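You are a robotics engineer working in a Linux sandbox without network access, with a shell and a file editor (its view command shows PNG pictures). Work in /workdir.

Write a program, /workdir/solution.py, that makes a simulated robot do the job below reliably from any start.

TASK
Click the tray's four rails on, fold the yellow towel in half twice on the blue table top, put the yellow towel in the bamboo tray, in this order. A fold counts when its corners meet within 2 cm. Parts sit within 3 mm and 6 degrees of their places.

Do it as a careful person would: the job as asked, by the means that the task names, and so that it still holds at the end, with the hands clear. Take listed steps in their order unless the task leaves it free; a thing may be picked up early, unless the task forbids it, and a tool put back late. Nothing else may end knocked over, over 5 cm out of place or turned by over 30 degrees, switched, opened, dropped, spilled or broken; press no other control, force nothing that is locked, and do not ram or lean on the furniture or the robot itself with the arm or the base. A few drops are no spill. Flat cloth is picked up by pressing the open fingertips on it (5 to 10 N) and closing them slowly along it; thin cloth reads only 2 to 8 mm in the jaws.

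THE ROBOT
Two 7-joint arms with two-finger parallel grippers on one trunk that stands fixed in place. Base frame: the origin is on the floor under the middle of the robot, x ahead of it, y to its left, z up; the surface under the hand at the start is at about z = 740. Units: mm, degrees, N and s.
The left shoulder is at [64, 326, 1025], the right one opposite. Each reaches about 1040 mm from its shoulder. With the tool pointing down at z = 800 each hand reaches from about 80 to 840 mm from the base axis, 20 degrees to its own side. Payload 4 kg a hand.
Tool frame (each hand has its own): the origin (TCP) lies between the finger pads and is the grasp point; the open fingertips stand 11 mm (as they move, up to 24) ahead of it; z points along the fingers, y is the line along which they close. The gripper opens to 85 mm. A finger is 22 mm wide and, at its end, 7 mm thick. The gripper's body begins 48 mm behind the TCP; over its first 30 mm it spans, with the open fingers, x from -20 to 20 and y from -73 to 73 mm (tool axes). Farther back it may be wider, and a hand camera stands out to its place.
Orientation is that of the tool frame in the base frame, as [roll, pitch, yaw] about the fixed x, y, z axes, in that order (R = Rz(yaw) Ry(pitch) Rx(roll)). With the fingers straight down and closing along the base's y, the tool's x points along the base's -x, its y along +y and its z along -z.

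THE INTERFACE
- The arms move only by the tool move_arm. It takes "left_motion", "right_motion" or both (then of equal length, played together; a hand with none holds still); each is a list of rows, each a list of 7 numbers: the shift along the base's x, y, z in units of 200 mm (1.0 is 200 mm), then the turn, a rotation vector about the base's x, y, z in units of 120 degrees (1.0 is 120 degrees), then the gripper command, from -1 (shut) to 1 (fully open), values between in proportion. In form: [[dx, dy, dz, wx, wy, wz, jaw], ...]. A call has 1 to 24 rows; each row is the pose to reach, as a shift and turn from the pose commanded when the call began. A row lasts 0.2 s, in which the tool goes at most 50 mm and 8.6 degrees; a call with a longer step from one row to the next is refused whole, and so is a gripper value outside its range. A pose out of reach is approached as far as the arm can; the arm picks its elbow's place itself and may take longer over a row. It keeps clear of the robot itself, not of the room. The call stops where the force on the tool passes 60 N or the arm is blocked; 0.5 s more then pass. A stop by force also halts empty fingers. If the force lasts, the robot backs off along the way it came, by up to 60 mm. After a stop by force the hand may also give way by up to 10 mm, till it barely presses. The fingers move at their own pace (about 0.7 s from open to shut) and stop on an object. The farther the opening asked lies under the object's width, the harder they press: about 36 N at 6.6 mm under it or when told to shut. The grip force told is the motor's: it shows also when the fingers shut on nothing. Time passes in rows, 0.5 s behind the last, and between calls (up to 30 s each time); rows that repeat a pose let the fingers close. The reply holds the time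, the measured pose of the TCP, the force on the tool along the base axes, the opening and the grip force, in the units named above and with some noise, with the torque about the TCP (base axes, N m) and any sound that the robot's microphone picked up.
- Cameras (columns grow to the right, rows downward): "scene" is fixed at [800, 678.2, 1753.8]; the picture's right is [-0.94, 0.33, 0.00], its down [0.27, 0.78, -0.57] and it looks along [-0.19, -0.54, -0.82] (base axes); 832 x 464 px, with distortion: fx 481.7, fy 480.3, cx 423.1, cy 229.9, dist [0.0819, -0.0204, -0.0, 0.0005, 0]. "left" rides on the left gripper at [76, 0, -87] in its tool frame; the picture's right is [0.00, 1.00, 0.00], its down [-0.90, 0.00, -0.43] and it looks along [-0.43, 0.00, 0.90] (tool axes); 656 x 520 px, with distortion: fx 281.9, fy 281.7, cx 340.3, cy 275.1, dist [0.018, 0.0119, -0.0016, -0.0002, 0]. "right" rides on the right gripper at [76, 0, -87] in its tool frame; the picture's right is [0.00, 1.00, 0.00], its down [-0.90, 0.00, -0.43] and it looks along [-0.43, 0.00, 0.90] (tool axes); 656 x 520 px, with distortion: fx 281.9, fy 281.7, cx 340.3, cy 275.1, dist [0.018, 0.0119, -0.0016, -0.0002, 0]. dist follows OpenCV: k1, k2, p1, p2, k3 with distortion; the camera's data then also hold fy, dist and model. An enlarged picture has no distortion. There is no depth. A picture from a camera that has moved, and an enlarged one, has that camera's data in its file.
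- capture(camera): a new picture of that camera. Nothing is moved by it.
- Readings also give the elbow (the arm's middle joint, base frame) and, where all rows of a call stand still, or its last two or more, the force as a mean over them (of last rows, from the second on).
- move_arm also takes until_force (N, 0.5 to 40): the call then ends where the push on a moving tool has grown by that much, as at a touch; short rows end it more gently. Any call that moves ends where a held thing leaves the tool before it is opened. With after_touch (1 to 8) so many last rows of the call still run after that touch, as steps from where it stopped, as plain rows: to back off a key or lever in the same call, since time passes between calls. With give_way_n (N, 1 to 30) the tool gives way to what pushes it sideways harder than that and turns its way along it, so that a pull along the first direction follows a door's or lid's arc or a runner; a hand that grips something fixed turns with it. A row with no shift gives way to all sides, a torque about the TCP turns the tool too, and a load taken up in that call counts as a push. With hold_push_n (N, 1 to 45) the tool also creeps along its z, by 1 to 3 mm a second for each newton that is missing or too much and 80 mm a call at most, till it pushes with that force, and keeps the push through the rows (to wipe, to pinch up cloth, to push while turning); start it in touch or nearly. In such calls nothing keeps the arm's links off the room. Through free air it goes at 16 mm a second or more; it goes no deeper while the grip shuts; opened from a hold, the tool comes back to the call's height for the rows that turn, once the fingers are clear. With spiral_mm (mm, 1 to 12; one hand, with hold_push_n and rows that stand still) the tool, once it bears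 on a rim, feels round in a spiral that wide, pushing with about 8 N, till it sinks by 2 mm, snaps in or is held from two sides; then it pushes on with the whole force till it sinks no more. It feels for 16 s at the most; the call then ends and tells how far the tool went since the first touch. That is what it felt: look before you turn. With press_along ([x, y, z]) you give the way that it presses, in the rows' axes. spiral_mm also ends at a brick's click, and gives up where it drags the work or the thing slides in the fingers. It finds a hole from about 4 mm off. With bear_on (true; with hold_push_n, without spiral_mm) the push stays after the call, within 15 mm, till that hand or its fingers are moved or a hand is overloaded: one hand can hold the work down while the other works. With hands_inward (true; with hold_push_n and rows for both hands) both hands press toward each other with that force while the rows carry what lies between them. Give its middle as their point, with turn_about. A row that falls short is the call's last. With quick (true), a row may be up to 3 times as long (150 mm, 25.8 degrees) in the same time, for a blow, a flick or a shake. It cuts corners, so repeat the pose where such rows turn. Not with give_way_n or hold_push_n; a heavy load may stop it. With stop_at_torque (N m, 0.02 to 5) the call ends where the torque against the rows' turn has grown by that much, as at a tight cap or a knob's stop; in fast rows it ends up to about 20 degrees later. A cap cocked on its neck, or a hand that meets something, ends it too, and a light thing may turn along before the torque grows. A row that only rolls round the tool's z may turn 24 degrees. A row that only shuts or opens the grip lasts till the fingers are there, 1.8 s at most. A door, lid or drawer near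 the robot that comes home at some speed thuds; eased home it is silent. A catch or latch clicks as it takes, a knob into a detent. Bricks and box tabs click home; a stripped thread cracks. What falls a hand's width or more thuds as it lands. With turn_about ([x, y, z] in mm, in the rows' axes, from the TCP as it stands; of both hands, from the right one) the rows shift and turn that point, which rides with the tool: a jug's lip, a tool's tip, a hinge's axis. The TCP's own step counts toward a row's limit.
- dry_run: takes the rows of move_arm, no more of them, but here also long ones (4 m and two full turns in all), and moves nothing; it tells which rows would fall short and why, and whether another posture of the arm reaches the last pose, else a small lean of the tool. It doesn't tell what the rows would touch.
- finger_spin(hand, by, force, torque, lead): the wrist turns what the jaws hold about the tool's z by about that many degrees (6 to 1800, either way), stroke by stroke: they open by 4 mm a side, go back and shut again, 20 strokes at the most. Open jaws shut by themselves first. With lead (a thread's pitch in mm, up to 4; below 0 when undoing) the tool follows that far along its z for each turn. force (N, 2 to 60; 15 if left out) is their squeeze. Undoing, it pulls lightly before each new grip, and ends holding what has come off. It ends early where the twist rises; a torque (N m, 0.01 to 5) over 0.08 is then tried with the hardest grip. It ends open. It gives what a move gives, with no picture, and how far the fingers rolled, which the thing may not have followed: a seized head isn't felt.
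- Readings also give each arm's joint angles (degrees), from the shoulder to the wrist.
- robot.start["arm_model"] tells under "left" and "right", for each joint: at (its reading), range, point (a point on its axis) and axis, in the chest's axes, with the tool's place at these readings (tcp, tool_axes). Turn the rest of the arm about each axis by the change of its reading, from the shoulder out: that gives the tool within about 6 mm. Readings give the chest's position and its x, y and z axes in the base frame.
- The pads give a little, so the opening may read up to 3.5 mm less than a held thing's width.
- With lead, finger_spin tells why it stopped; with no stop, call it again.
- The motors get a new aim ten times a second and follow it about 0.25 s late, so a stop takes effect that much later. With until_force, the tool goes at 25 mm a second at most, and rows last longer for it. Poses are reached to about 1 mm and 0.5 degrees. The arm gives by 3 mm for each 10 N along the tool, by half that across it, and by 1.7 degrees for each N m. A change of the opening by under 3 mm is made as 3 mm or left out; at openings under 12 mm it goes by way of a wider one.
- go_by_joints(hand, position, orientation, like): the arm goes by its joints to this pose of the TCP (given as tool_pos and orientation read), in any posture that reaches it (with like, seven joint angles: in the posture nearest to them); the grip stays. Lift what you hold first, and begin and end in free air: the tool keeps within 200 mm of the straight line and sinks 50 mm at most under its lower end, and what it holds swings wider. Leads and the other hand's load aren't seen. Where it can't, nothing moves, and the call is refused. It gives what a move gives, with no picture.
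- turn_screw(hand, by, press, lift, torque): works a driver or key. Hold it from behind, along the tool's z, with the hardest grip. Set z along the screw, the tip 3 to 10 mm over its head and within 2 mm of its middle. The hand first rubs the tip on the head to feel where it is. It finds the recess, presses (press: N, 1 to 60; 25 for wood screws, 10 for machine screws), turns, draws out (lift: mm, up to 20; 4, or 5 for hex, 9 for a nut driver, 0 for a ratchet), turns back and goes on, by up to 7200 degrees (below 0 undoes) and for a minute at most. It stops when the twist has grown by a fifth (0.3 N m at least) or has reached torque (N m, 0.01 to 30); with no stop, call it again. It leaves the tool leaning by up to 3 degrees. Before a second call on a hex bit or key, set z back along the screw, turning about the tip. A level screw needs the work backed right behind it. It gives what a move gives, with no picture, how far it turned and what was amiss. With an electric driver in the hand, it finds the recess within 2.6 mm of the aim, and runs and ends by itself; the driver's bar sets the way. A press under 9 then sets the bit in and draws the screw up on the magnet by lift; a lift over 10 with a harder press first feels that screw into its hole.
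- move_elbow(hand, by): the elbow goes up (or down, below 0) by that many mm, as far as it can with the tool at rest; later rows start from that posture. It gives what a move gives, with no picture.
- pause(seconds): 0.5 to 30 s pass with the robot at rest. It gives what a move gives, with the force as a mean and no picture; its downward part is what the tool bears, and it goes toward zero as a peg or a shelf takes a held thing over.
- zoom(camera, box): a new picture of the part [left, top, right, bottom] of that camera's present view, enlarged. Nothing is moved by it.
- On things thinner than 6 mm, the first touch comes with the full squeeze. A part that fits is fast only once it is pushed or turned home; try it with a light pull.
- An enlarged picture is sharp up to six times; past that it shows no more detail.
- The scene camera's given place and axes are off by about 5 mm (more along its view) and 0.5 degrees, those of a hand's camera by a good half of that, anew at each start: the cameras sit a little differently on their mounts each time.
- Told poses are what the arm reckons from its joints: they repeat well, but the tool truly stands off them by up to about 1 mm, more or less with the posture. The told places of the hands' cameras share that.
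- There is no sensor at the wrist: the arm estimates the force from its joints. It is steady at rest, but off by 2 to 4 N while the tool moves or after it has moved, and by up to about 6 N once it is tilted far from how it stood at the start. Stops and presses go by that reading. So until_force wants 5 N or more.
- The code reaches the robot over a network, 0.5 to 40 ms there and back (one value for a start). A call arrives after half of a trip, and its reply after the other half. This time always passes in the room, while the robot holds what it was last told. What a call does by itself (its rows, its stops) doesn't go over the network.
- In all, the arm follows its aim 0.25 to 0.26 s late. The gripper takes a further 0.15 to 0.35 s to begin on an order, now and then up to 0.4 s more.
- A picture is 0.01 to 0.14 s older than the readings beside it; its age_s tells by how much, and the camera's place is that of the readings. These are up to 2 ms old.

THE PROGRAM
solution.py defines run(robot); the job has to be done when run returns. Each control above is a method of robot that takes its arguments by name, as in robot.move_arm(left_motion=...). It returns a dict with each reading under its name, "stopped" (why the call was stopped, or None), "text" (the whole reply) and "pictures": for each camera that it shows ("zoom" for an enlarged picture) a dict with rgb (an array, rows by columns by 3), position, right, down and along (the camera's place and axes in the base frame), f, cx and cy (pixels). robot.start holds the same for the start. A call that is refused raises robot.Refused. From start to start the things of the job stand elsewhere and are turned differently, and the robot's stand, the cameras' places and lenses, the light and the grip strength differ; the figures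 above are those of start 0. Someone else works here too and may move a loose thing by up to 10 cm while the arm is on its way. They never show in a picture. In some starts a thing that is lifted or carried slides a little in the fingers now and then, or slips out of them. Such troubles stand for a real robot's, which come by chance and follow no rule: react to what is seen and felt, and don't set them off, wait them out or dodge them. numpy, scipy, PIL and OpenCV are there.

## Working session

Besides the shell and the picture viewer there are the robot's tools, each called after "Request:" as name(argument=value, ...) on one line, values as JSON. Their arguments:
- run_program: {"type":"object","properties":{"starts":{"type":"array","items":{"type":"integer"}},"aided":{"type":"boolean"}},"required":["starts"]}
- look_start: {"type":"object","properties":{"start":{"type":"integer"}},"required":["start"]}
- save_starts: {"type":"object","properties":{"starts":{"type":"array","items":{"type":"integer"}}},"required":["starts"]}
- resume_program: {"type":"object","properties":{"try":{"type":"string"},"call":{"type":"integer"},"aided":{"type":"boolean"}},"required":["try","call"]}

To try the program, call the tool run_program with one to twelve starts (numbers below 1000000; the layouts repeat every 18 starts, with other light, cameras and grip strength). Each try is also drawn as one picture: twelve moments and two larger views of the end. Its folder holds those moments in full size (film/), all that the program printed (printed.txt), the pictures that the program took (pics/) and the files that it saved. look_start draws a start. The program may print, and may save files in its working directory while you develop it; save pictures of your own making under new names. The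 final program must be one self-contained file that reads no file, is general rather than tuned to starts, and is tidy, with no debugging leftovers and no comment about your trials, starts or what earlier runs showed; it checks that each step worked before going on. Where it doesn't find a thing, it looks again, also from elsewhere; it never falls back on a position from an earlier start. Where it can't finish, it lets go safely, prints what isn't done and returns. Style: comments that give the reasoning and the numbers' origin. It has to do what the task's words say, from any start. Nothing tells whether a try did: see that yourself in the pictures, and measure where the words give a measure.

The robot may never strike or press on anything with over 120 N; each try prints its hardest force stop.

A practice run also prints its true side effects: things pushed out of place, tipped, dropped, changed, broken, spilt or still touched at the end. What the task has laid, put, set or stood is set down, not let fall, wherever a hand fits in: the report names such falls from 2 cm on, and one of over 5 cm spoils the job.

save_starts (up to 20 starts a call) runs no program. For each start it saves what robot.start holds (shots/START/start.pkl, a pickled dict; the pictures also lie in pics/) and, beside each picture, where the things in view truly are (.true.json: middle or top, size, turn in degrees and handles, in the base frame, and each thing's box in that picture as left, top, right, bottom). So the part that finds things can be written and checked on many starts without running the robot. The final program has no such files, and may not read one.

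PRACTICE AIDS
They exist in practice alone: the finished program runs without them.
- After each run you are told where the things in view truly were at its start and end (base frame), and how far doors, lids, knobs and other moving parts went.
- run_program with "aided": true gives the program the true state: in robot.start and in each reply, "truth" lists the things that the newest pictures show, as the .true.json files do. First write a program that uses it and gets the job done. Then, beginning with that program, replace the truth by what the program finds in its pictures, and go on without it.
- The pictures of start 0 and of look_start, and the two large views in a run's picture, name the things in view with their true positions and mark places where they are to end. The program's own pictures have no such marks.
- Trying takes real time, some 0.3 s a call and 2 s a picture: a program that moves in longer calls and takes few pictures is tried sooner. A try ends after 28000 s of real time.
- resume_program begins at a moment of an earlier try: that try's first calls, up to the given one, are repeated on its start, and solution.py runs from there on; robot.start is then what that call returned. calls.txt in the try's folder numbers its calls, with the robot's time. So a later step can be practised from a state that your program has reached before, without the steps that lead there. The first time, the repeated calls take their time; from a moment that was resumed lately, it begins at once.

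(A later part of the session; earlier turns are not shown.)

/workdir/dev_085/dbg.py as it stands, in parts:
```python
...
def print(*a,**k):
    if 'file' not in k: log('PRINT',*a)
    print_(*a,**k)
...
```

Request:
run_program(starts=[215,216,217,218,219,220,221,222,223,224,225,226])

```text
start 215: the program ran to its end; ended at 828 s after 566 calls; force stops 0; side effects: none; picture: runs/092_start215/film.png
truly, at the start (base frame, mm): bamboo tray middle [598.0, -316.0, 758.0], turned 92.0 degrees; long tray rail middle [381.0, 124.0, 747.0], turned 102.0 degrees; long tray rail middle [365.0, 356.0, 747.0], turned -120.0 degrees; short tray rail middle [432.0, 240.0, 753.0], turned -1.0 degrees; short tray rail middle [639.0, 174.0, 747.0], turned -108.0 degrees; yellow towel middle [519.0, -41.0, 760.0], its own corners [[458.0, 59.0, 741.0], [455.0, -84.0, 741.0], [633.0, -103.0, 741.0], [579.0, 87.0, 741.0]], 22% lying open; blue table top top [571.0, -65.0, 740.0], turned 90.0 degrees; bamboo tray top [598.0, -316.0, 748.0], turned -88.0 degrees; cutlery holder middle [508.0, 510.0, 784.0], turned -90.0 degrees; cutlery divider middle [411.0, 510.0, 795.0], turned -90.0 degrees; cutlery divider middle [375.0, 510.0, 795.0], turned -90.0 degrees
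truly, at the end (base frame, mm): bamboo tray middle [454.0, -290.0, 758.0], turned 179.0 degrees; long tray rail middle [560.0, -293.0, 779.0], turned 179.0 degrees; long tray rail middle [348.0, -288.0, 779.0], turned 179.0 degrees; short tray rail middle [451.0, -433.0, 779.0], turned 178.0 degrees; short tray rail middle [458.0, -147.0, 779.0], turned -1.0 degrees; yellow towel middle [453.0, -293.0, 752.0], its own corners [[505.0, -411.0, 753.0], [522.0, -407.0, 754.0], [522.0, -405.0, 750.0], [520.0, -407.0, 749.0]], 26% lying open; blue table top top [571.0, -65.0, 740.0], turned 90.0 degrees; bamboo tray top [454.0, -290.0, 748.0], turned -1.0 degrees; cutlery divider middle [411.0, 510.0, 795.0], turned -90.0 degrees; cutlery divider middle [375.0, 510.0, 795.0], turned -90.0 degrees; cutlery holder middle [508.0, 510.0, 784.0], turned -90.0 degrees; divider packing middle [393.0, 510.0, 752.0], turned -90.0 degrees; glass prong middle [397.0, 595.0, 801.0], turned -90.0 degrees; glass prong middle [441.0, 595.0, 801.0], turned -90.0 degrees; drain bung middle [313.0, 510.0, 751.0], turned -90.0 degrees; glass prong middle [485.0, 595.0, 801.0], turned -90.0 degrees
Trying again, because the fingers did not get the corner flat
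The rails are on, and the folded towel lies in the tray.

start 216: the program ran to its end; ended at 838 s after 598 calls; force stops 0; side effects: none; picture: runs/092_start216/film.png
truly, at the start (base frame, mm): bamboo tray middle [610.0, -247.0, 758.0], turned 133.0 degrees; long tray rail middle [459.0, 405.0, 747.0], turned 127.0 degrees; long tray rail middle [460.0, 184.0, 747.0], turned -9.0 degrees; short tray rail middle [704.0, 421.0, 747.0], turned 152.0 degrees; short tray rail middle [584.0, 247.0, 747.0], turned -49.0 degrees; yellow towel middle [619.0, 59.0, 760.0], its own corners [[558.0, 159.0, 741.0], [555.0, 16.0, 741.0], [733.0, -3.0, 741.0], [678.0, 187.0, 741.0]], 22% lying open; blue table top top [670.0, 35.0, 740.0], turned 90.0 degrees; bamboo tray top [610.0, -247.0, 748.0], turned -47.0 degrees; cutlery divider middle [475.0, 610.0, 795.0], turned -90.0 degrees; cutlery divider middle [511.0, 610.0, 795.0], turned -90.0 degrees; cutlery holder middle [608.0, 610.0, 784.0], turned -90.0 degrees; divider packing middle [493.0, 610.0, 752.0], turned -90.0 degrees; drain bung middle [413.0, 610.0, 751.0], turned -90.0 degrees; glass prong middle [497.0, 695.0, 801.0], turned -90.0 degrees; glass prong middle [541.0, 695.0, 801.0], turned -90.0 degrees; glass prong middle [585.0, 695.0, 801.0], turned -90.0 degrees
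truly, at the end (base frame, mm): bamboo tray middle [490.0, -293.0, 758.0], turned 179.0 degrees; long tray rail middle [384.0, -292.0, 779.0], turned 179.0 degrees; long tray rail middle [596.0, -294.0, 779.0], turned 179.0 degrees; short tray rail middle [488.0, -436.0, 779.0], turned -1.0 degrees; short tray rail middle [491.0, -150.0, 779.0], turned -1.0 degrees; yellow towel middle [481.0, -292.0, 755.0], its own corners [[551.0, -403.0, 751.0], [553.0, -399.0, 751.0], [551.0, -400.0, 749.0], [533.0, -405.0, 749.0]], 24% lying open; blue table top top [670.0, 35.0, 740.0], turned 90.0 degrees; bamboo tray top [490.0, -293.0, 748.0], turned -1.0 degrees; cutlery divider middle [475.0, 610.0, 795.0], turned -90.0 degrees; cutlery divider middle [511.0, 610.0, 795.0], turned -90.0 degrees; drain bung middle [413.0, 610.0, 751.0], turned -90.0 degrees; divider packing middle [493.0, 610.0, 752.0], turned -90.0 degrees; glass prong middle [497.0, 695.0, 801.0], turned -90.0 degrees; cutlery holder middle [608.0, 610.0, 784.0], turned -90.0 degrees; glass prong middle [541.0, 695.0, 801.0], turned -90.0 degrees; glass prong middle [585.0, 695.0, 801.0], turned -90.0 degrees
Trying again, because stopped in row 12 (left hand): the arm was blocked (arm near the other arm)
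Trying again, because the fingers did not get the corner flat
The rails are on, and the folded towel lies in the tray.

start 217: the program ran to its end; ended at 1935 s after 1435 calls; force stops 0; side effects: none; picture: runs/092_start217/film.png
truly, at the start (base frame, mm): bamboo tray middle [571.0, -422.0, 758.0], turned -16.0 degrees; long tray rail middle [525.0, 433.0, 747.0], turned -75.0 degrees; long tray rail middle [463.0, 143.0, 747.0], turned 92.0 degrees; short tray rail middle [420.0, 289.0, 747.0], turned 59.0 degrees; short tray rail middle [595.0, 272.0, 747.0], turned 4.0 degrees; yellow towel middle [569.0, 9.0, 760.0], its own corners [[508.0, 109.0, 741.0], [505.0, -34.0, 741.0], [683.0, -53.0, 741.0], [629.0, 137.0, 741.0]], 22% lying open; blue table top top [621.0, -15.0, 740.0], turned 90.0 degrees; bamboo tray top [571.0, -422.0, 748.0], turned 164.0 degrees
truly, at the end (base frame, mm): bamboo tray middle [571.0, -422.0, 758.0], turned -17.0 degrees; long tray rail middle [469.0, -392.0, 779.0], turned 163.0 degrees; long tray rail middle [672.0, -452.0, 779.0], turned 163.0 degrees; short tray rail middle [530.0, -559.0, 779.0], turned -16.0 degrees; short tray rail middle [611.0, -285.0, 779.0], turned -16.0 degrees; yellow towel middle [576.0, 103.0, 744.0], its own corners [[389.0, -64.0, 741.0], [574.0, -11.0, 741.0], [708.0, 244.0, 741.0], [384.0, 250.0, 741.0]], 68% lying open; blue table top top [621.0, -15.0, 740.0], turned 90.0 degrees; bamboo tray top [571.0, -422.0, 748.0], turned 163.0 degrees; cutlery holder middle [558.0, 560.0, 784.0], turned -90.0 degrees; cutlery divider middle [461.0, 560.0, 795.0], turned -90.0 degrees; cutlery divider middle [425.0, 560.0, 795.0], turned -90.0 degrees; divider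 packing middle [443.0, 560.0, 752.0], turned -90.0 degrees; glass prong middle [535.0, 645.0, 801.0], turned -90.0 degrees
Trying again, because the rail does not sit right in the hand
Trying again, because the fingers did not get the corner flat
Trying again, because the fingers did not get the corner flat
Trying again, because the fingers did not get the corner flat
Trying again, because stopped in row 11 (right hand): the arm was blocked
Stopped, because the towel would not lie flat. Not done: fold the towel twice; put the towel in the tray

start 218: the program ran to its end; ended at 711 s after 504 calls; force stops 0; side effects: none; picture: runs/092_start218/film.png
truly, at the start (base frame, mm): bamboo tray middle [658.0, -403.0, 758.0], turned -31.0 degrees; long tray rail middle [519.0, 318.0, 747.0], turned 91.0 degrees; long tray rail middle [629.0, 225.0, 753.0], turned -116.0 degrees; short tray rail middle [720.0, 97.0, 747.0], turned -152.0 degrees; short tray rail middle [451.0, -65.0, 747.0], turned -96.0 degrees; yellow towel middle [657.0, -98.0, 760.0], its own corners [[625.0, 14.0, 741.0], [577.0, -127.0, 749.0], [754.0, -172.0, 742.0], [769.0, -8.0, 751.0]], 21% lying open; bamboo tray top [658.0, -403.0, 748.0], turned 149.0 degrees; cutlery divider middle [475.0, 460.0, 795.0], turned -90.0 degrees; cutlery divider middle [511.0, 460.0, 795.0], turned -90.0 degrees
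truly, at the end (base frame, mm): bamboo tray middle [487.0, -293.0, 758.0], turned -1.0 degrees; long tray rail middle [593.0, -294.0, 779.0], turned 179.0 degrees; long tray rail middle [381.0, -291.0, 779.0], turned -1.0 degrees; short tray rail middle [485.0, -436.0, 779.0], turned -1.0 degrees; short tray rail middle [488.0, -150.0, 779.0], turned -1.0 degrees; yellow towel middle [478.0, -296.0, 753.0], its own corners [[535.0, -413.0, 751.0], [552.0, -405.0, 754.0], [551.0, -406.0, 751.0], [549.0, -405.0, 749.0]], 25% lying open; blue table top top [671.0, -115.0, 740.0], turned 90.0 degrees; bamboo tray top [487.0, -293.0, 748.0], turned 179.0 degrees; cutlery divider middle [475.0, 460.0, 795.0], turned -90.0 degrees; cutlery divider middle [511.0, 460.0, 795.0], turned -90.0 degrees; drain bung middle [413.0, 460.0, 751.0], turned -90.0 degrees; glass prong middle [497.0, 545.0, 801.0], turned -90.0 degrees; divider packing middle [493.0, 460.0, 752.0], turned -90.0 degrees; glass prong middle [541.0, 545.0, 801.0], turned -90.0 degrees; glass prong middle [585.0, 545.0, 801.0], turned -90.0 degrees; cutlery holder middle [608.0, 460.0, 784.0], turned -90.0 degrees
The rails are on, and the folded towel lies in the tray.

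start 219: the program ran to its end; ended at 619 s after 419 calls; force stops 0; side effects: none; picture: runs/092_start219/film.png
truly, at the start (base frame, mm): bamboo tray middle [583.0, -395.0, 758.0], turned -64.0 degrees; long tray rail middle [475.0, 307.0, 747.0], turned 85.0 degrees; long tray rail middle [472.0, 237.0, 747.0], turned 95.0 degrees; short tray rail middle [566.0, 83.0, 747.0], turned 173.0 degrees; short tray rail middle [612.0, 166.0, 747.0], turned -168.0 degrees; yellow towel middle [569.0, -91.0, 760.0], its own corners [[508.0, 9.0, 741.0], [505.0, -134.0, 741.0], [683.0, -153.0, 741.0], [629.0, 37.0, 741.0]], 22% lying open; blue table top top [621.0, -115.0, 740.0], turned 90.0 degrees; bamboo tray top [583.0, -395.0, 748.0], turned 116.0 degrees; cutlery divider middle [461.0, 460.0, 795.0], turned -90.0 degrees; cutlery holder middle [558.0, 460.0, 784.0], turned -90.0 degrees; cutlery divider middle [425.0, 460.0, 795.0], turned -90.0 degrees; divider packing middle [443.0, 460.0, 752.0], turned -90.0 degrees; drain bung middle [363.0, 460.0, 751.0], turned -90.0 degrees; glass prong middle [535.0, 545.0, 801.0], turned -90.0 degrees; glass prong middle [491.0, 545.0, 801.0], turned -90.0 degrees; glass prong middle [579.0, 545.0, 801.0], turned -90.0 degrees
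truly, at the end (base frame, mm): bamboo tray middle [450.0, -294.0, 758.0], turned -2.0 degrees; long tray rail middle [344.0, -291.0, 779.0], turned 178.0 degrees; long tray rail middle [556.0, -298.0, 779.0], turned 178.0 degrees; short tray rail middle [455.0, -152.0, 779.0], turned -2.0 degrees; short tray rail middle [444.0, -437.0, 779.0], turned -2.0 degrees; yellow towel middle [451.0, -298.0, 753.0], its own corners [[513.0, -414.0, 754.0], [512.0, -415.0, 753.0], [511.0, -414.0, 750.0], [510.0, -411.0, 749.0]], 24% lying open; blue table top top [621.0, -115.0, 740.0], turned 90.0 degrees; bamboo tray top [450.0, -294.0, 748.0], turned 178.0 degrees; cutlery divider middle [425.0, 460.0, 795.0], turned -90.0 degrees; cutlery divider middle [461.0, 460.0, 795.0], turned -90.0 degrees; glass prong middle [447.0, 545.0, 801.0], turned -90.0 degrees; drain bung middle [363.0, 460.0, 751.0], turned -90.0 degrees; divider packing middle [443.0, 460.0, 752.0], turned -90.0 degrees; glass prong middle [491.0, 545.0, 801.0], turned -90.0 degrees; cutlery holder middle [558.0, 460.0, 784.0], turned -90.0 degrees; glass prong middle [535.0, 545.0, 801.0], turned -90.0 degrees
The rails are on, and the folded towel lies in the tray.

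start 220: the program ran to its end; ended at 829 s after 591 calls; force stops 0; side effects: none; picture: runs/092_start220/film.png
truly, at the start (base frame, mm): bamboo tray middle [512.0, -312.0, 758.0], turned 3.0 degrees; long tray rail middle [483.0, 394.0, 747.0], turned 107.0 degrees; long tray rail middle [533.0, 244.0, 753.0], turned -112.0 degrees; short tray rail middle [371.0, 232.0, 747.0], turned 120.0 degrees; short tray rail middle [347.0, 37.0, 747.0], turned 144.0 degrees; yellow towel middle [583.0, -53.0, 760.0], its own corners [[569.0, 58.0, 741.0], [505.0, -73.0, 746.0], [659.0, -181.0, 741.0], [694.0, 24.0, 748.0]], 21% lying open; bamboo tray top [512.0, -312.0, 748.0], turned -177.0 degrees; cutlery holder middle [508.0, 510.0, 784.0], turned -90.0 degrees; cutlery divider middle [411.0, 510.0, 795.0], turned -90.0 degrees
truly, at the end (base frame, mm): bamboo tray middle [450.0, -289.0, 758.0], turned 1.0 degrees; long tray rail middle [556.0, -286.0, 779.0], turned 1.0 degrees; long tray rail middle [344.0, -291.0, 779.0], turned -179.0 degrees; short tray rail middle [447.0, -146.0, 779.0], turned 1.0 degrees; short tray rail middle [453.0, -432.0, 779.0], turned 1.0 degrees; yellow towel middle [461.0, -288.0, 752.0], its own corners [[527.0, -398.0, 752.0], [544.0, -392.0, 756.0], [545.0, -391.0, 752.0], [545.0, -387.0, 750.0]], 25% lying open; blue table top top [571.0, -65.0, 740.0], turned 90.0 degrees; bamboo tray top [450.0, -289.0, 748.0], turned -179.0 degrees; cutlery divider middle [411.0, 510.0, 795.0], turned -90.0 degrees; cutlery divider middle [375.0, 510.0, 795.0], turned -90.0 degrees; cutlery holder middle [508.0, 510.0, 784.0], turned -90.0 degrees; divider packing middle [393.0, 510.0, 752.0], turned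 -90.0 degrees; glass prong middle [397.0, 595.0, 801.0], turned -90.0 degrees; glass prong middle [441.0, 595.0, 801.0], turned -90.0 degrees; drain bung middle [313.0, 510.0, 751.0], turned -90.0 degrees; glass prong middle [485.0, 595.0, 801.0], turned -90.0 degrees
Trying again, because the fingers did not get the corner flat
Trying again, because the fingers did not get the corner flat
The rails are on, and the folded towel lies in the tray.

start 221: the program ran to its end; ended at 643 s after 464 calls; force stops 0; side effects: none; picture: runs/092_start221/film.png
truly, at the start (base frame, mm): bamboo tray middle [506.0, -350.0, 758.0], turned 103.0 degrees; long tray rail middle [622.0, 274.0, 747.0], turned 29.0 degrees; long tray rail middle [426.0, 283.0, 747.0], turned 95.0 degrees; short tray rail middle [355.0, 33.0, 747.0], turned 132.0 degrees; short tray rail middle [373.0, 180.0, 747.0], turned 45.0 degrees; yellow towel middle [532.0, -32.0, 758.0], its own corners [[454.0, 70.0, 741.0], [464.0, -67.0, 741.0], [639.0, -98.0, 744.0], [579.0, 85.0, 741.0]], 24% lying open; blue table top top [571.0, -65.0, 740.0], turned 90.0 degrees; bamboo tray top [506.0, -350.0, 748.0], turned -77.0 degrees; cutlery holder middle [508.0, 510.0, 784.0], turned -90.0 degrees; cutlery divider middle [411.0, 510.0, 795.0], turned -90.0 degrees; cutlery divider middle [375.0, 510.0, 795.0], turned -90.0 degrees; divider packing middle [393.0, 510.0, 752.0], turned -90.0 degrees; drain bung middle [313.0, 510.0, 751.0], turned -90.0 degrees; glass prong middle [485.0, 595.0, 801.0], turned -90.0 degrees; glass prong middle [529.0, 595.0, 801.0], turned -90.0 degrees; glass prong middle [441.0, 595.0, 801.0], turned -90.0 degrees
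truly, at the end (base frame, mm): bamboo tray middle [453.0, -290.0, 758.0], turned 179.0 degrees; long tray rail middle [559.0, -293.0, 779.0], turned 179.0 degrees; long tray rail middle [347.0, -288.0, 779.0], turned 179.0 degrees; short tray rail middle [457.0, -147.0, 779.0], turned -1.0 degrees; short tray rail middle [450.0, -433.0, 779.0], turned -1.0 degrees; yellow towel middle [459.0, -294.0, 753.0], its own corners [[514.0, -412.0, 752.0], [529.0, -406.0, 757.0], [530.0, -405.0, 751.0], [532.0, -399.0, 750.0]], 25% lying open; blue table top top [571.0, -65.0, 740.0], turned 90.0 degrees; bamboo tray top [453.0, -290.0, 748.0], turned -1.0 degrees; cutlery divider middle [411.0, 510.0, 795.0], turned -90.0 degrees; cutlery divider middle [375.0, 510.0, 795.0], turned -90.0 degrees; cutlery holder middle [508.0, 510.0, 784.0], turned -90.0 degrees; divider packing middle [393.0, 510.0, 752.0], turned -90.0 degrees; glass prong middle [397.0, 595.0, 801.0], turned -90.0 degrees; glass prong middle [441.0, 595.0, 801.0], turned -90.0 degrees; drain bung middle [313.0, 510.0, 751.0], turned -90.0 degrees; glass prong middle [485.0, 595.0, 801.0], turned -90.0 degrees
The rails are on, and the folded towel lies in the tray.

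start 222: the program ran to its end; ended at 814 s after 566 calls; force stops 0; side effects: none; picture: runs/092_start222/film.png
truly, at the start (base frame, mm): bamboo tray middle [626.0, -293.0, 758.0], turned -28.0 degrees; long tray rail middle [453.0, 408.0, 753.0], turned -92.0 degrees; long tray rail middle [520.0, 298.0, 753.0], turned -101.0 degrees; short tray rail middle [525.0, 214.0, 747.0], turned 7.0 degrees; short tray rail middle [437.0, 31.0, 747.0], turned -98.0 degrees; yellow towel middle [569.0, 9.0, 760.0], its own corners [[508.0, 109.0, 741.0], [505.0, -34.0, 741.0], [683.0, -53.0, 741.0], [629.0, 137.0, 741.0]], 22% lying open; blue table top top [621.0, -15.0, 740.0], turned 90.0 degrees; bamboo tray top [626.0, -293.0, 748.0], turned 152.0 degrees; cutlery divider middle [461.0, 560.0, 795.0], turned -90.0 degrees; cutlery divider middle [425.0, 560.0, 795.0], turned -90.0 degrees; cutlery holder middle [558.0, 560.0, 784.0], turned -90.0 degrees; divider packing middle [443.0, 560.0, 752.0], turned -90.0 degrees
truly, at the end (base frame, mm): bamboo tray middle [454.0, -289.0, 758.0], turned -1.0 degrees; long tray rail middle [348.0, -288.0, 779.0], turned 179.0 degrees; long tray rail middle [560.0, -290.0, 779.0], turned -1.0 degrees; short tray rail middle [453.0, -432.0, 779.0], turned -1.0 degrees; short tray rail middle [455.0, -146.0, 779.0], turned -1.0 degrees; yellow towel middle [453.0, -291.0, 752.0], its own corners [[511.0, -405.0, 752.0], [526.0, -401.0, 755.0], [527.0, -402.0, 751.0], [524.0, -399.0, 749.0]], 25% lying open; blue table top top [621.0, -15.0, 740.0], turned 90.0 degrees; bamboo tray top [454.0, -289.0, 748.0], turned 179.0 degrees; cutlery divider middle [425.0, 560.0, 795.0], turned -90.0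 degrees; cutlery divider middle [461.0, 560.0, 795.0], turned -90.0 degrees; drain bung middle [363.0, 560.0, 751.0], turned -90.0 degrees; divider packing middle [443.0, 560.0, 752.0], turned -90.0 degrees; cutlery holder middle [558.0, 560.0, 784.0], turned -90.0 degrees; glass prong middle [447.0, 645.0, 801.0], turned -90.0 degrees; glass prong middle [491.0, 645.0, 801.0], turned -90.0 degrees; glass prong middle [535.0, 645.0, 801.0], turned -90.0 degrees
Trying again, because the rail did not click home
The rails are on, and the folded towel lies in the tray.

start 223: the program ran to its end; ended at 713 s after 517 calls; force stops 0; side effects: none; picture: runs/092_start223/film.png
truly, at the start (base frame, mm): bamboo tray middle [660.0, -311.0, 758.0], turned 83.0 degrees; long tray rail middle [577.0, 399.0, 747.0], turned 109.0 degrees; long tray rail middle [623.0, 313.0, 753.0], turned -92.0 degrees; short tray rail middle [718.0, 141.0, 747.0], turned -23.0 degrees; short tray rail middle [431.0, 84.0, 747.0], turned -107.0 degrees; yellow towel middle [619.0, -41.0, 760.0], its own corners [[558.0, 59.0, 741.0], [555.0, -84.0, 741.0], [733.0, -103.0, 741.0], [679.0, 87.0, 741.0]], 22% lying open; bamboo tray top [660.0, -311.0, 748.0], turned -97.0 degrees; cutlery divider middle [475.0, 510.0, 795.0], turned -90.0 degrees; cutlery divider middle [511.0, 510.0, 795.0], turned -90.0 degrees; divider packing middle [493.0, 510.0, 752.0], turned -90.0 degrees; cutlery holder middle [608.0, 510.0, 784.0], turned -90.0 degrees; drain bung middle [413.0, 510.0, 751.0], turned -90.0 degrees; glass prong middle [497.0, 595.0, 801.0], turned -90.0 degrees; glass prong middle [541.0, 595.0, 801.0], turned -90.0 degrees; glass prong middle [585.0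, 595.0, 801.0], turned -90.0 degrees
truly, at the end (base frame, mm): bamboo tray middle [487.0, -290.0, 758.0], turned 179.0 degrees; long tray rail middle [381.0, -287.0, 779.0], turned 178.0 degrees; long tray rail middle [593.0, -292.0, 779.0], turned -1.0 degrees; short tray rail middle [484.0, -433.0, 779.0], turned 179.0 degrees; short tray rail middle [491.0, -147.0, 779.0], turned 179.0 degrees; yellow towel middle [487.0, -291.0, 753.0], its own corners [[548.0, -406.0, 752.0], [560.0, -399.0, 754.0], [550.0, -405.0, 751.0], [549.0, -404.0, 749.0]], 25% lying open; blue table top top [670.0, -65.0, 740.0], turned 90.0 degrees; bamboo tray top [487.0, -290.0, 748.0], turned -1.0 degrees; cutlery divider middle [475.0, 510.0, 795.0], turned -90.0 degrees; cutlery divider middle [511.0, 510.0, 795.0], turned -90.0 degrees; drain bung middle [413.0, 510.0, 751.0], turned -90.0 degrees; divider packing middle [493.0, 510.0, 752.0], turned -90.0 degrees; glass prong middle [497.0, 595.0, 801.0], turned -90.0 degrees; glass prong middle [541.0, 595.0, 801.0], turned -90.0 degrees; cutlery holder middle [608.0, 510.0, 784.0], turned -90.0 degrees; glass prong middle [585.0, 595.0, 801.0], turned -90.0 degrees
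The rails are on, and the folded towel lies in the tray.

start 224: the program ran to its end; ended at 923 s after 679 calls; force stops 0; side effects: none; picture: runs/092_start224/film.png
truly, at the start (base frame, mm): bamboo tray middle [572.0, -396.0, 758.0], turned -126.0 degrees; long tray rail middle [524.0, 323.0, 753.0], turned -92.0 degrees; long tray rail middle [477.0, 240.0, 753.0], turned -66.0 degrees; short tray rail middle [619.0, 120.0, 747.0], turned 33.0 degrees; short tray rail middle [432.0, 80.0, 747.0], turned -118.0 degrees; yellow towel middle [569.0, -91.0, 760.0], its own corners [[508.0, 9.0, 741.0], [505.0, -134.0, 741.0], [683.0, -153.0, 741.0], [629.0, 37.0, 741.0]], 22% lying open; blue table top top [621.0, -115.0, 740.0], turned 90.0 degrees; bamboo tray top [572.0, -396.0, 748.0], turned 54.0 degrees; cutlery divider middle [461.0, 460.0, 795.0], turned -90.0 degrees; cutlery holder middle [558.0, 460.0, 784.0], turned -90.0 degrees; cutlery divider middle [425.0, 460.0, 795.0], turned -90.0 degrees; divider packing middle [443.0, 460.0, 752.0], turned -90.0 degrees
truly, at the end (base frame, mm): bamboo tray middle [450.0, -287.0, 758.0], turned -178.0 degrees; long tray rail middle [344.0, -290.0, 779.0], turned 2.0 degrees; long tray rail middle [556.0, -285.0, 779.0], turned -178.0 degrees; short tray rail middle [446.0, -144.0, 779.0], turned 2.0 degrees; short tray rail middle [454.0, -430.0, 779.0], turned 1.0 degrees; yellow towel middle [449.0, -288.0, 753.0], its own corners [[516.0, -402.0, 753.0], [514.0, -397.0, 753.0], [516.0, -400.0, 751.0], [520.0, -396.0, 751.0]], 25% lying open; blue table top top [621.0, -115.0, 740.0], turned 90.0 degrees; bamboo tray top [450.0, -287.0, 748.0], turned 2.0 degrees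; cutlery divider middle [425.0, 460.0, 795.0], turned -90.0 degrees; cutlery divider middle [461.0, 460.0, 795.0], turned -90.0 degrees; glass prong middle [447.0, 545.0, 801.0], turned -90.0 degrees; drain bung middle [363.0, 460.0, 751.0], turned -90.0 degrees; divider packing middle [443.0, 460.0, 752.0], turned -90.0 degrees; glass prong middle [491.0, 545.0, 801.0], turned -90.0 degrees; cutlery holder middle [558.0, 460.0, 784.0], turned -90.0 degrees; glass prong middle [535.0, 545.0, 801.0], turned -90.0 degrees
Trying again, because the fingers did not get the corner flat
The rails are on, and the folded towel lies in the tray.

start 225: the program ran to its end; ended at 1103 s after 814 calls; force stops 0; side effects: none; picture: runs/092_start225/film.png
truly, at the start (base frame, mm): bamboo tray middle [503.0, -351.0, 758.0], turned 10.0 degrees; long tray rail middle [504.0, 406.0, 747.0], turned 133.0 degrees; long tray rail middle [407.0, 265.0, 753.0], turned -82.0 degrees; short tray rail middle [533.0, 175.0, 747.0], turned -145.0 degrees; short tray rail middle [322.0, 39.0, 747.0], turned 93.0 degrees; yellow towel middle [519.0, -41.0, 760.0], its own corners [[458.0, 59.0, 741.0], [455.0, -84.0, 741.0], [633.0, -103.0, 741.0], [579.0, 87.0, 741.0]], 22% lying open; blue table top top [571.0, -65.0, 740.0], turned 90.0 degrees; bamboo tray top [503.0, -351.0, 748.0], turned -170.0 degrees; cutlery divider middle [411.0, 510.0, 795.0], turned -90.0 degrees; cutlery divider middle [375.0, 510.0, 795.0], turned -90.0 degrees
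truly, at the end (base frame, mm): bamboo tray middle [450.0, -290.0, 758.0], turned 0.0 degrees; long tray rail middle [556.0, -290.0, 779.0], turned 0.0 degrees; long tray rail middle [344.0, -290.0, 779.0], turned -180.0 degrees; short tray rail middle [450.0, -147.0, 779.0], turned 0.0 degrees; short tray rail middle [449.0, -433.0, 779.0], turned 0.0 degrees; yellow towel middle [448.0, -285.0, 753.0], its own corners [[518.0, -395.0, 752.0], [528.0, -383.0, 753.0], [526.0, -394.0, 750.0], [526.0, -390.0, 749.0]], 25% lying open; blue table top top [571.0, -65.0, 740.0], turned 90.0 degrees; bamboo tray top [450.0, -290.0, 748.0], turned 180.0 degrees; cutlery divider middle [375.0, 510.0, 795.0], turned -90.0 degrees; cutlery holder middle [508.0, 510.0, 784.0], turned -90.0 degrees; divider packing middle [393.0, 510.0, 752.0], turned -90.0 degrees; drain bung middle [313.0, 510.0, 751.0], turned -90.0 degrees; glass prong middle [529.0, 595.0, 801.0], turned -90.0 degrees; prong packing middle [463.0, 595.0, 753.0], turned -90.0 degrees; hoop rail middle [273.0, 684.0, 751.0], turned -91.0 degrees
Trying again, because the jaws missed the rail
The rails are on, and the folded towel lies in the tray.

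start 226: the program ran to its end; ended at 578 s after 391 calls; force stops 0; side effects: none; picture: runs/092_start226/film.png
truly, at the start (base frame, mm): bamboo tray middle [428.0, -419.0, 758.0], turned 112.0 degrees; long tray rail middle [351.0, 402.0, 747.0], turned 72.0 degrees; long tray rail middle [606.0, 278.0, 747.0], turned -16.0 degrees; short tray rail middle [321.0, 299.0, 753.0], turned 19.0 degrees; short tray rail middle [368.0, 159.0, 747.0], turned -171.0 degrees; yellow towel middle [517.0, 4.0, 760.0], its own corners [[454.0, 113.0, 741.0], [449.0, -36.0, 741.0], [605.0, -86.0, 741.0], [612.0, 114.0, 741.0]], 23% lying open; blue table top top [520.0, -15.0, 740.0], turned 90.0 degrees; bamboo tray top [428.0, -419.0, 748.0], turned -68.0 degrees; cutlery holder middle [458.0, 560.0, 784.0], turned -90.0 degrees
truly, at the end (base frame, mm): bamboo tray middle [450.0, -293.0, 758.0], turned 178.0 degrees; long tray rail middle [344.0, -290.0, 779.0], turned 178.0 degrees; long tray rail middle [556.0, -297.0, 779.0], turned 178.0 degrees; short tray rail middle [445.0, -436.0, 779.0], turned -2.0 degrees; short tray rail middle [455.0, -151.0, 779.0], turned -2.0 degrees; yellow towel middle [446.0, -291.0, 753.0], its own corners [[510.0, -406.0, 750.0], [528.0, -388.0, 754.0], [523.0, -400.0, 750.0], [515.0, -401.0, 749.0]], 25% lying open; blue table top top [520.0, -15.0, 740.0], turned 90.0 degrees; bamboo tray top [450.0, -293.0, 748.0], turned -2.0 degrees; cutlery divider middle [361.0, 560.0, 795.0], turned -90.0 degrees; cutlery divider middle [325.0, 560.0, 795.0], turned -90.0 degrees; cutlery holder middle [458.0, 560.0, 784.0], turned -90.0 degrees; divider packing middle [343.0, 560.0, 752.0], turned -90.0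 degrees; glass prong middle [391.0, 645.0, 801.0], turned -90.0 degrees; glass prong middle [435.0, 645.0, 801.0], turned -90.0 degrees; glass prong middle [347.0, 645.0, 801.0], turned -90.0 degrees; glass prong middle [479.0, 645.0, 801.0], turned -90.0 degrees
Trying again, because stopped in row 3 (left hand): the held thing left the tool
The rails are on, and the folded towel lies in the tray.
```

```bash
cd /workdir; cp solution.py dev/final_092.py; python3 - <<'E'
import numpy as np
R={215:[[505,-411,753],[522,-407,754],[522,-405,750],[520,-407,749]],216:[[551,-403,751],[553,-399,751],[551,-400,749],[533,-405,749]],
218:[[535,-413,751],[552,-405,754],[551,-406,751],[549,-405,749]],219:[[513,-414,754],[512,-415,753],[511,-414,750],[510,-411,749]],
220:[[527,-398,752],[544,-392,756],[545,-391,752],[545,-387,750]],221:[[514,-412,752],[529,-406,757],[530,-405,751],[532,-399,750]],
222:[[511,-405,752],[526,-401,755],[527,-402,751],[524,-399,749]],223:[[548,-406,752],[560,-399,754],[550,-405,751],[549,-404,749]],
224:[[516,-402,753],[514,-397,753],[516,-400,751],[520,-396,751]],225:[[518,-395,752],[528,-383,753],[526,-394,750],[526,-390,749]],
226:[[510,-406,750],[528,-388,754],[523,-400,750],[515,-401,749]]}
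for s,c in R.items():
    c=np.array(c,float); D=np.linalg.norm(c[:,None]-c,axis=2); print(s,round(D.max(),1),(c-c[3]).astype(int).tolist())
E
for d in runs/092_*; do echo $d $(stat -c %y $d/film.png | cut -c12-19) $(ls -t $d/pics | head -1 | xargs -I{} stat -c %y $d/pics/{} | cut -c12-19) $(ls -tr $d/pics | head -1 | xargs -I{} stat -c %y $d/pics/{} | cut -c12-19); done; python3 dev/an10.py 084
```

```text
215 18.3 [[-15, -4, 4], [2, 0, 5], [2, 2, 1], [0, 0, 0]]
216 21.0 [[18, 2, 2], [20, 6, 2], [18, 5, 0], [0, 0, 0]]
218 19.0 [[-14, -8, 2], [3, 0, 5], [2, -1, 2], [0, 0, 0]]
219 6.6 [[3, -3, 5], [2, -4, 4], [1, -3, 1], [0, 0, 0]]
220 21.2 [[-18, -11, 2], [-1, -5, 6], [0, -4, 2], [0, 0, 0]]
221 22.3 [[-18, -13, 2], [-3, -7, 7], [-2, -6, 1], [0, 0, 0]]
222 16.3 [[-13, -6, 3], [2, -2, 6], [3, -3, 2], [0, 0, 0]]
223 14.0 [[-1, -2, 3], [11, 5, 5], [1, -1, 2], [0, 0, 0]]
224 7.5 [[-4, -6, 2], [-6, -1, 2], [-4, -4, 0], [0, 0, 0]]
225 15.7 [[-8, -5, 3], [2, 7, 4], [0, -4, 1], [0, 0, 0]]
226 25.8 [[-5, -5, 1], [13, 13, 5], [8, 1, 1], [0, 0, 0]]
runs/092_start215 00:00:00 00:00:00 00:00:00
runs/092_start216 00:00:00 00:00:00 00:00:00
runs/092_start217 00:00:00 00:00:00 00:00:00
runs/092_start218 00:00:00 00:00:00 00:00:00
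runs/092_start219 00:00:00 00:00:00 00:00:00
runs/092_start220 00:00:00 00:00:00 00:00:00
runs/092_start221 00:00:00 00:00:00 00:00:00
runs/092_start222 00:00:00 00:00:00 00:00:00
runs/092_start223 00:00:00 00:00:00 00:00:00
runs/092_start224 00:00:00 00:00:00 00:00:00
runs/092_start225 00:00:00 00:00:00 00:00:00
runs/092_start226 00:00:00 00:00:00 00:00:00
084.191 F1 ( 10   9)( 23 -11) ir ( -2   1)(  9   0) | 13 (  3  12)( -2   6)( -3   5) | 13 (  4   2)( -2  12)(  2   0)
084.192 F1 (  6  10)( 15  -2) ir ( -5   4)( 10   5) | 10 (  5   7)( -1   2)(  2  -1) | 10 (  6  -2)(  1   3)(  3  -1)
084.193 F1 ( 15   0)( 13  -6) ir (  6  -2)(  3  -2) | 13 (  3  12)(  7   1)(  1   2) | 14 (  2   8)(  9  -3)(  1   0)
084.194 F1 ( 37   4)( 20  -4) ir ( 30   6)(  2   3) | 38 ( 10  37)(  7   4)(  0   4) | 25 ( 15  20)(  0   8)( -4   7)
084.195 F1 (  9   6)( 14   3) ir ( -2   6)( 14   4) | 17 ( 17   2)(  1   7)(  2   0) | 19 ( 10   0)( -1  15)(  3  -1)
084.196 F1 ( 15  -3)( 15  -2) ir ( -2  -3)(  4  -3) | 25 ( -1  24)(  0   1)(  3  -1) | 23 (-10  18)( -9  15)(  3  -1)
084.197 F1 (  7   2)( 15   1) ir (  2   4)(  5   3) | 16 (  2  14)( 10   2)(  2  -1) | 10 (  0   2)(  4   8)(  1  -1)
084.198 F1 (  3   2)( 13   1) ir ( -1   5)( 11   4) | 11 (  3  11)( -2  10)( -2   4) | 12 (  0   2)( -5  11)( -2   2)
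084.199 F1 (  5   4)( 11   2) ir ( -1   3)(  3   3) | 15 ( 14   6)( 12  -7)(  9  -6) | 48 ( 31 -36)( 12 -17)( 23 -33)
084.200 F1 ( 38   9)( 11   5) ir ( 20  12)(  1   7) | 14 ( -3   3)( -9  11)( -2   1) | 21 (  0   1)(-10  18)( -3   0)
084.201 F1 (  3   9)( 14   3) ir (-24  13)(  0  10) | 39 ( -7   4)( -2   9)( 26 -14) | 181 (-148  47)(-155  85)( -3  14)
084.202 F1 ( 30   3)( 14   1) ir ( 27   6)( 11   4) | 14 (  0  14)( -2  10)( -2   4) | 12 (  3   6)( -4  11)(  1   1)
```

View /workdir/runs/092_start217/film.png

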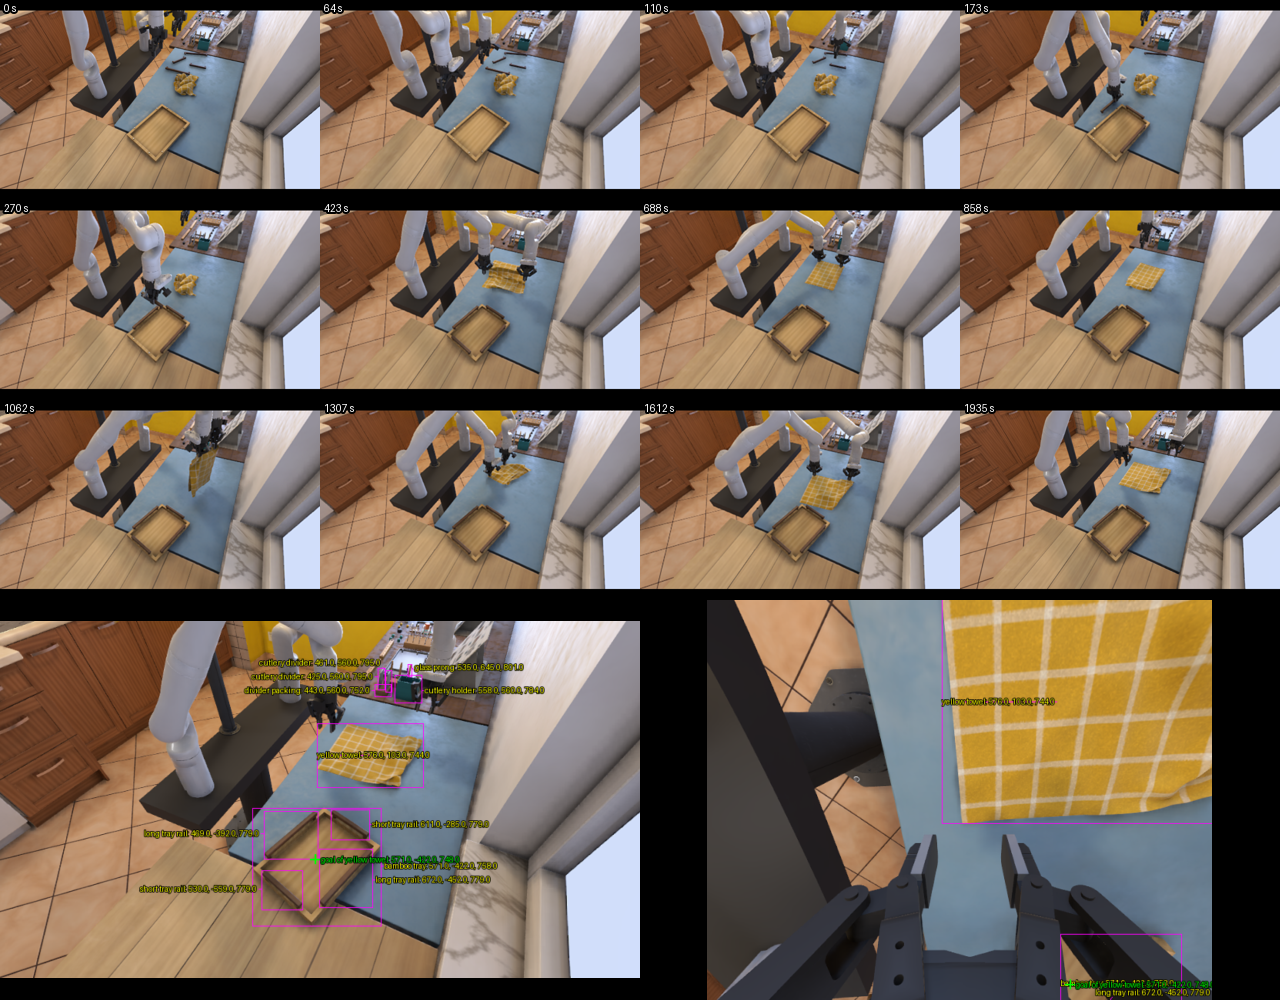

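View /workdir/runs/092_start226/film.png

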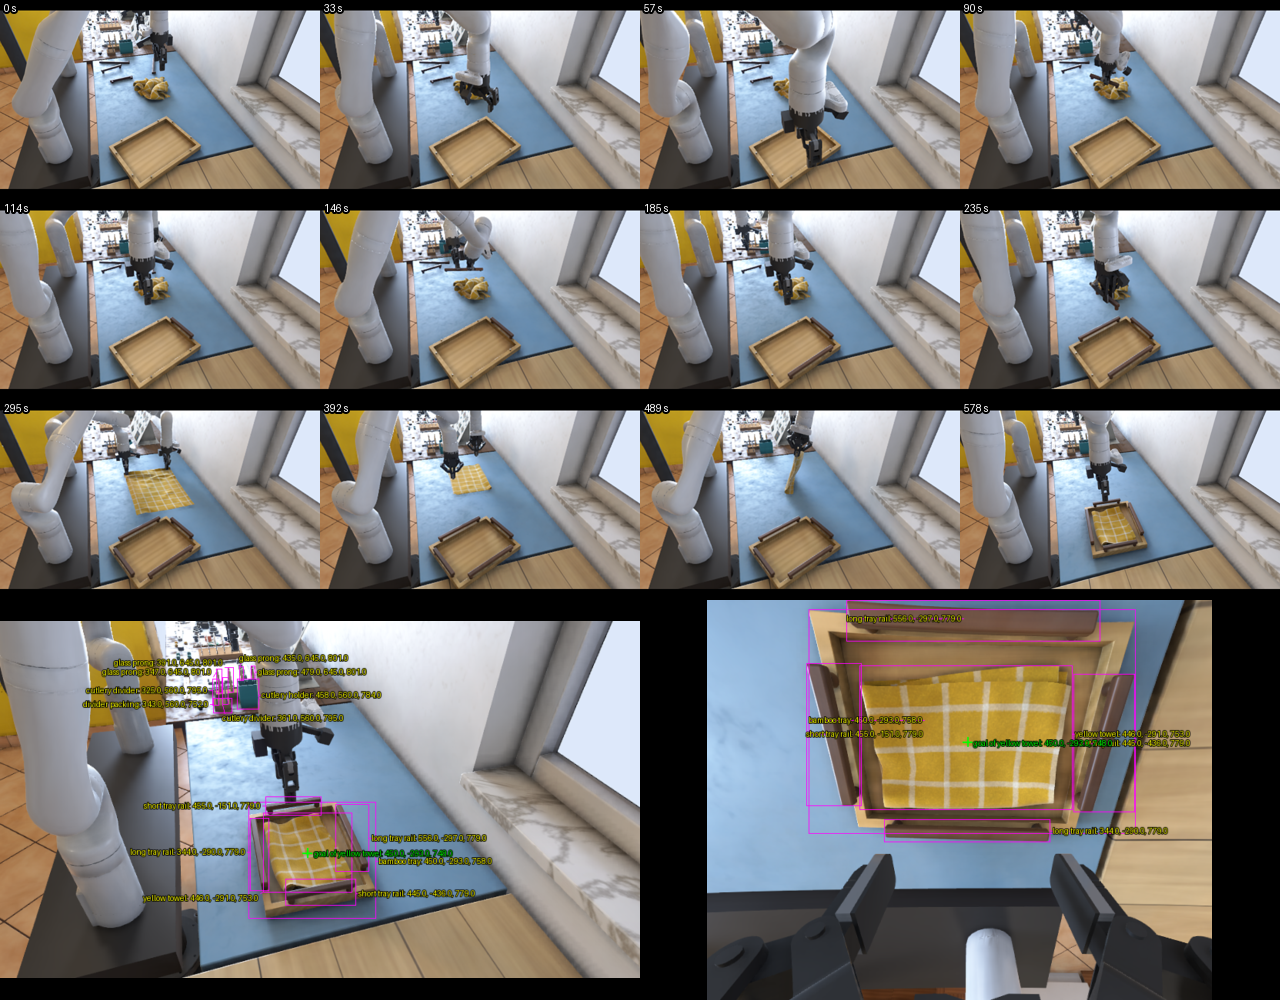

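```bash
cd /workdir; python3 - <<'E'
import numpy as np, ast
ast.parse(open('solution.py').read())
T={215:((454,-290),(560,-293),(348,-288),(451,-433),(458,-147)),216:((490,-293),(384,-292),(596,-294),(488,-436),(491,-150)),
217:((571,-422),(469,-392),(672,-452),(530,-559),(611,-285)),218:((487,-293),(593,-294),(381,-291),(485,-436),(488,-150)),
219:((450,-294),(344,-291),(556,-298),(455,-152),(444,-437)),220:((450,-289),(556,-286),(344,-291),(447,-146),(453,-432)),
221:((453,-290),(559,-293),(347,-288),(457,-147),(450,-433)),222:((454,-289),(348,-288),(560,-290),(453,-432),(455,-146)),
223:((487,-290),(381,-287),(593,-292),(484,-433),(491,-147)),224:((450,-287),(344,-290),(556,-285),(446,-144),(454,-430)),
225:((450,-290),(556,-290),(344,-290),(450,-147),(449,-433)),226:((450,-293),(344,-290),(556,-297),(445,-436),(455,-151))}
for s,p in T.items():
    p=np.array(p,float); d=p[1:]-p[0]
    print(s,'radial error',np.abs(np.linalg.norm(d,axis=1)-[106,106,143,143]).max().round(1),'pair off-centre',max(np.linalg.norm(d[0]+d[1]),np.linalg.norm(d[2]+d[3])).round(1))
E
grep -c "dbg_\|truth\|pickle" solution.py; grep -n -i "#.*\(trial\|start [0-9]\|earlier run\)" solution.py; ls
```

```text
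215 radial error 0.1 pair off-centre 1.0
216 radial error 0.0 pair off-centre 1.0
217 radial error 0.6 pair off-centre 1.0
218 radial error 0.0 pair off-centre 1.0
219 radial error 0.9 pair off-centre 1.4
220 radial error 0.0 pair off-centre 1.0
221 radial error 0.1 pair off-centre 1.0
222 radial error 0.0 pair off-centre 0.0
223 radial error 0.1 pair off-centre 1.0
224 radial error 0.1 pair off-centre 1.0
225 radial error 0.0 pair off-centre 1.0
226 radial error 0.9 pair off-centre 1.0
0
dev
dev_071
dev_073
dev_074
dev_076
dev_077
dev_084
dev_085
pics
runs
shots
solution.py
start0
```

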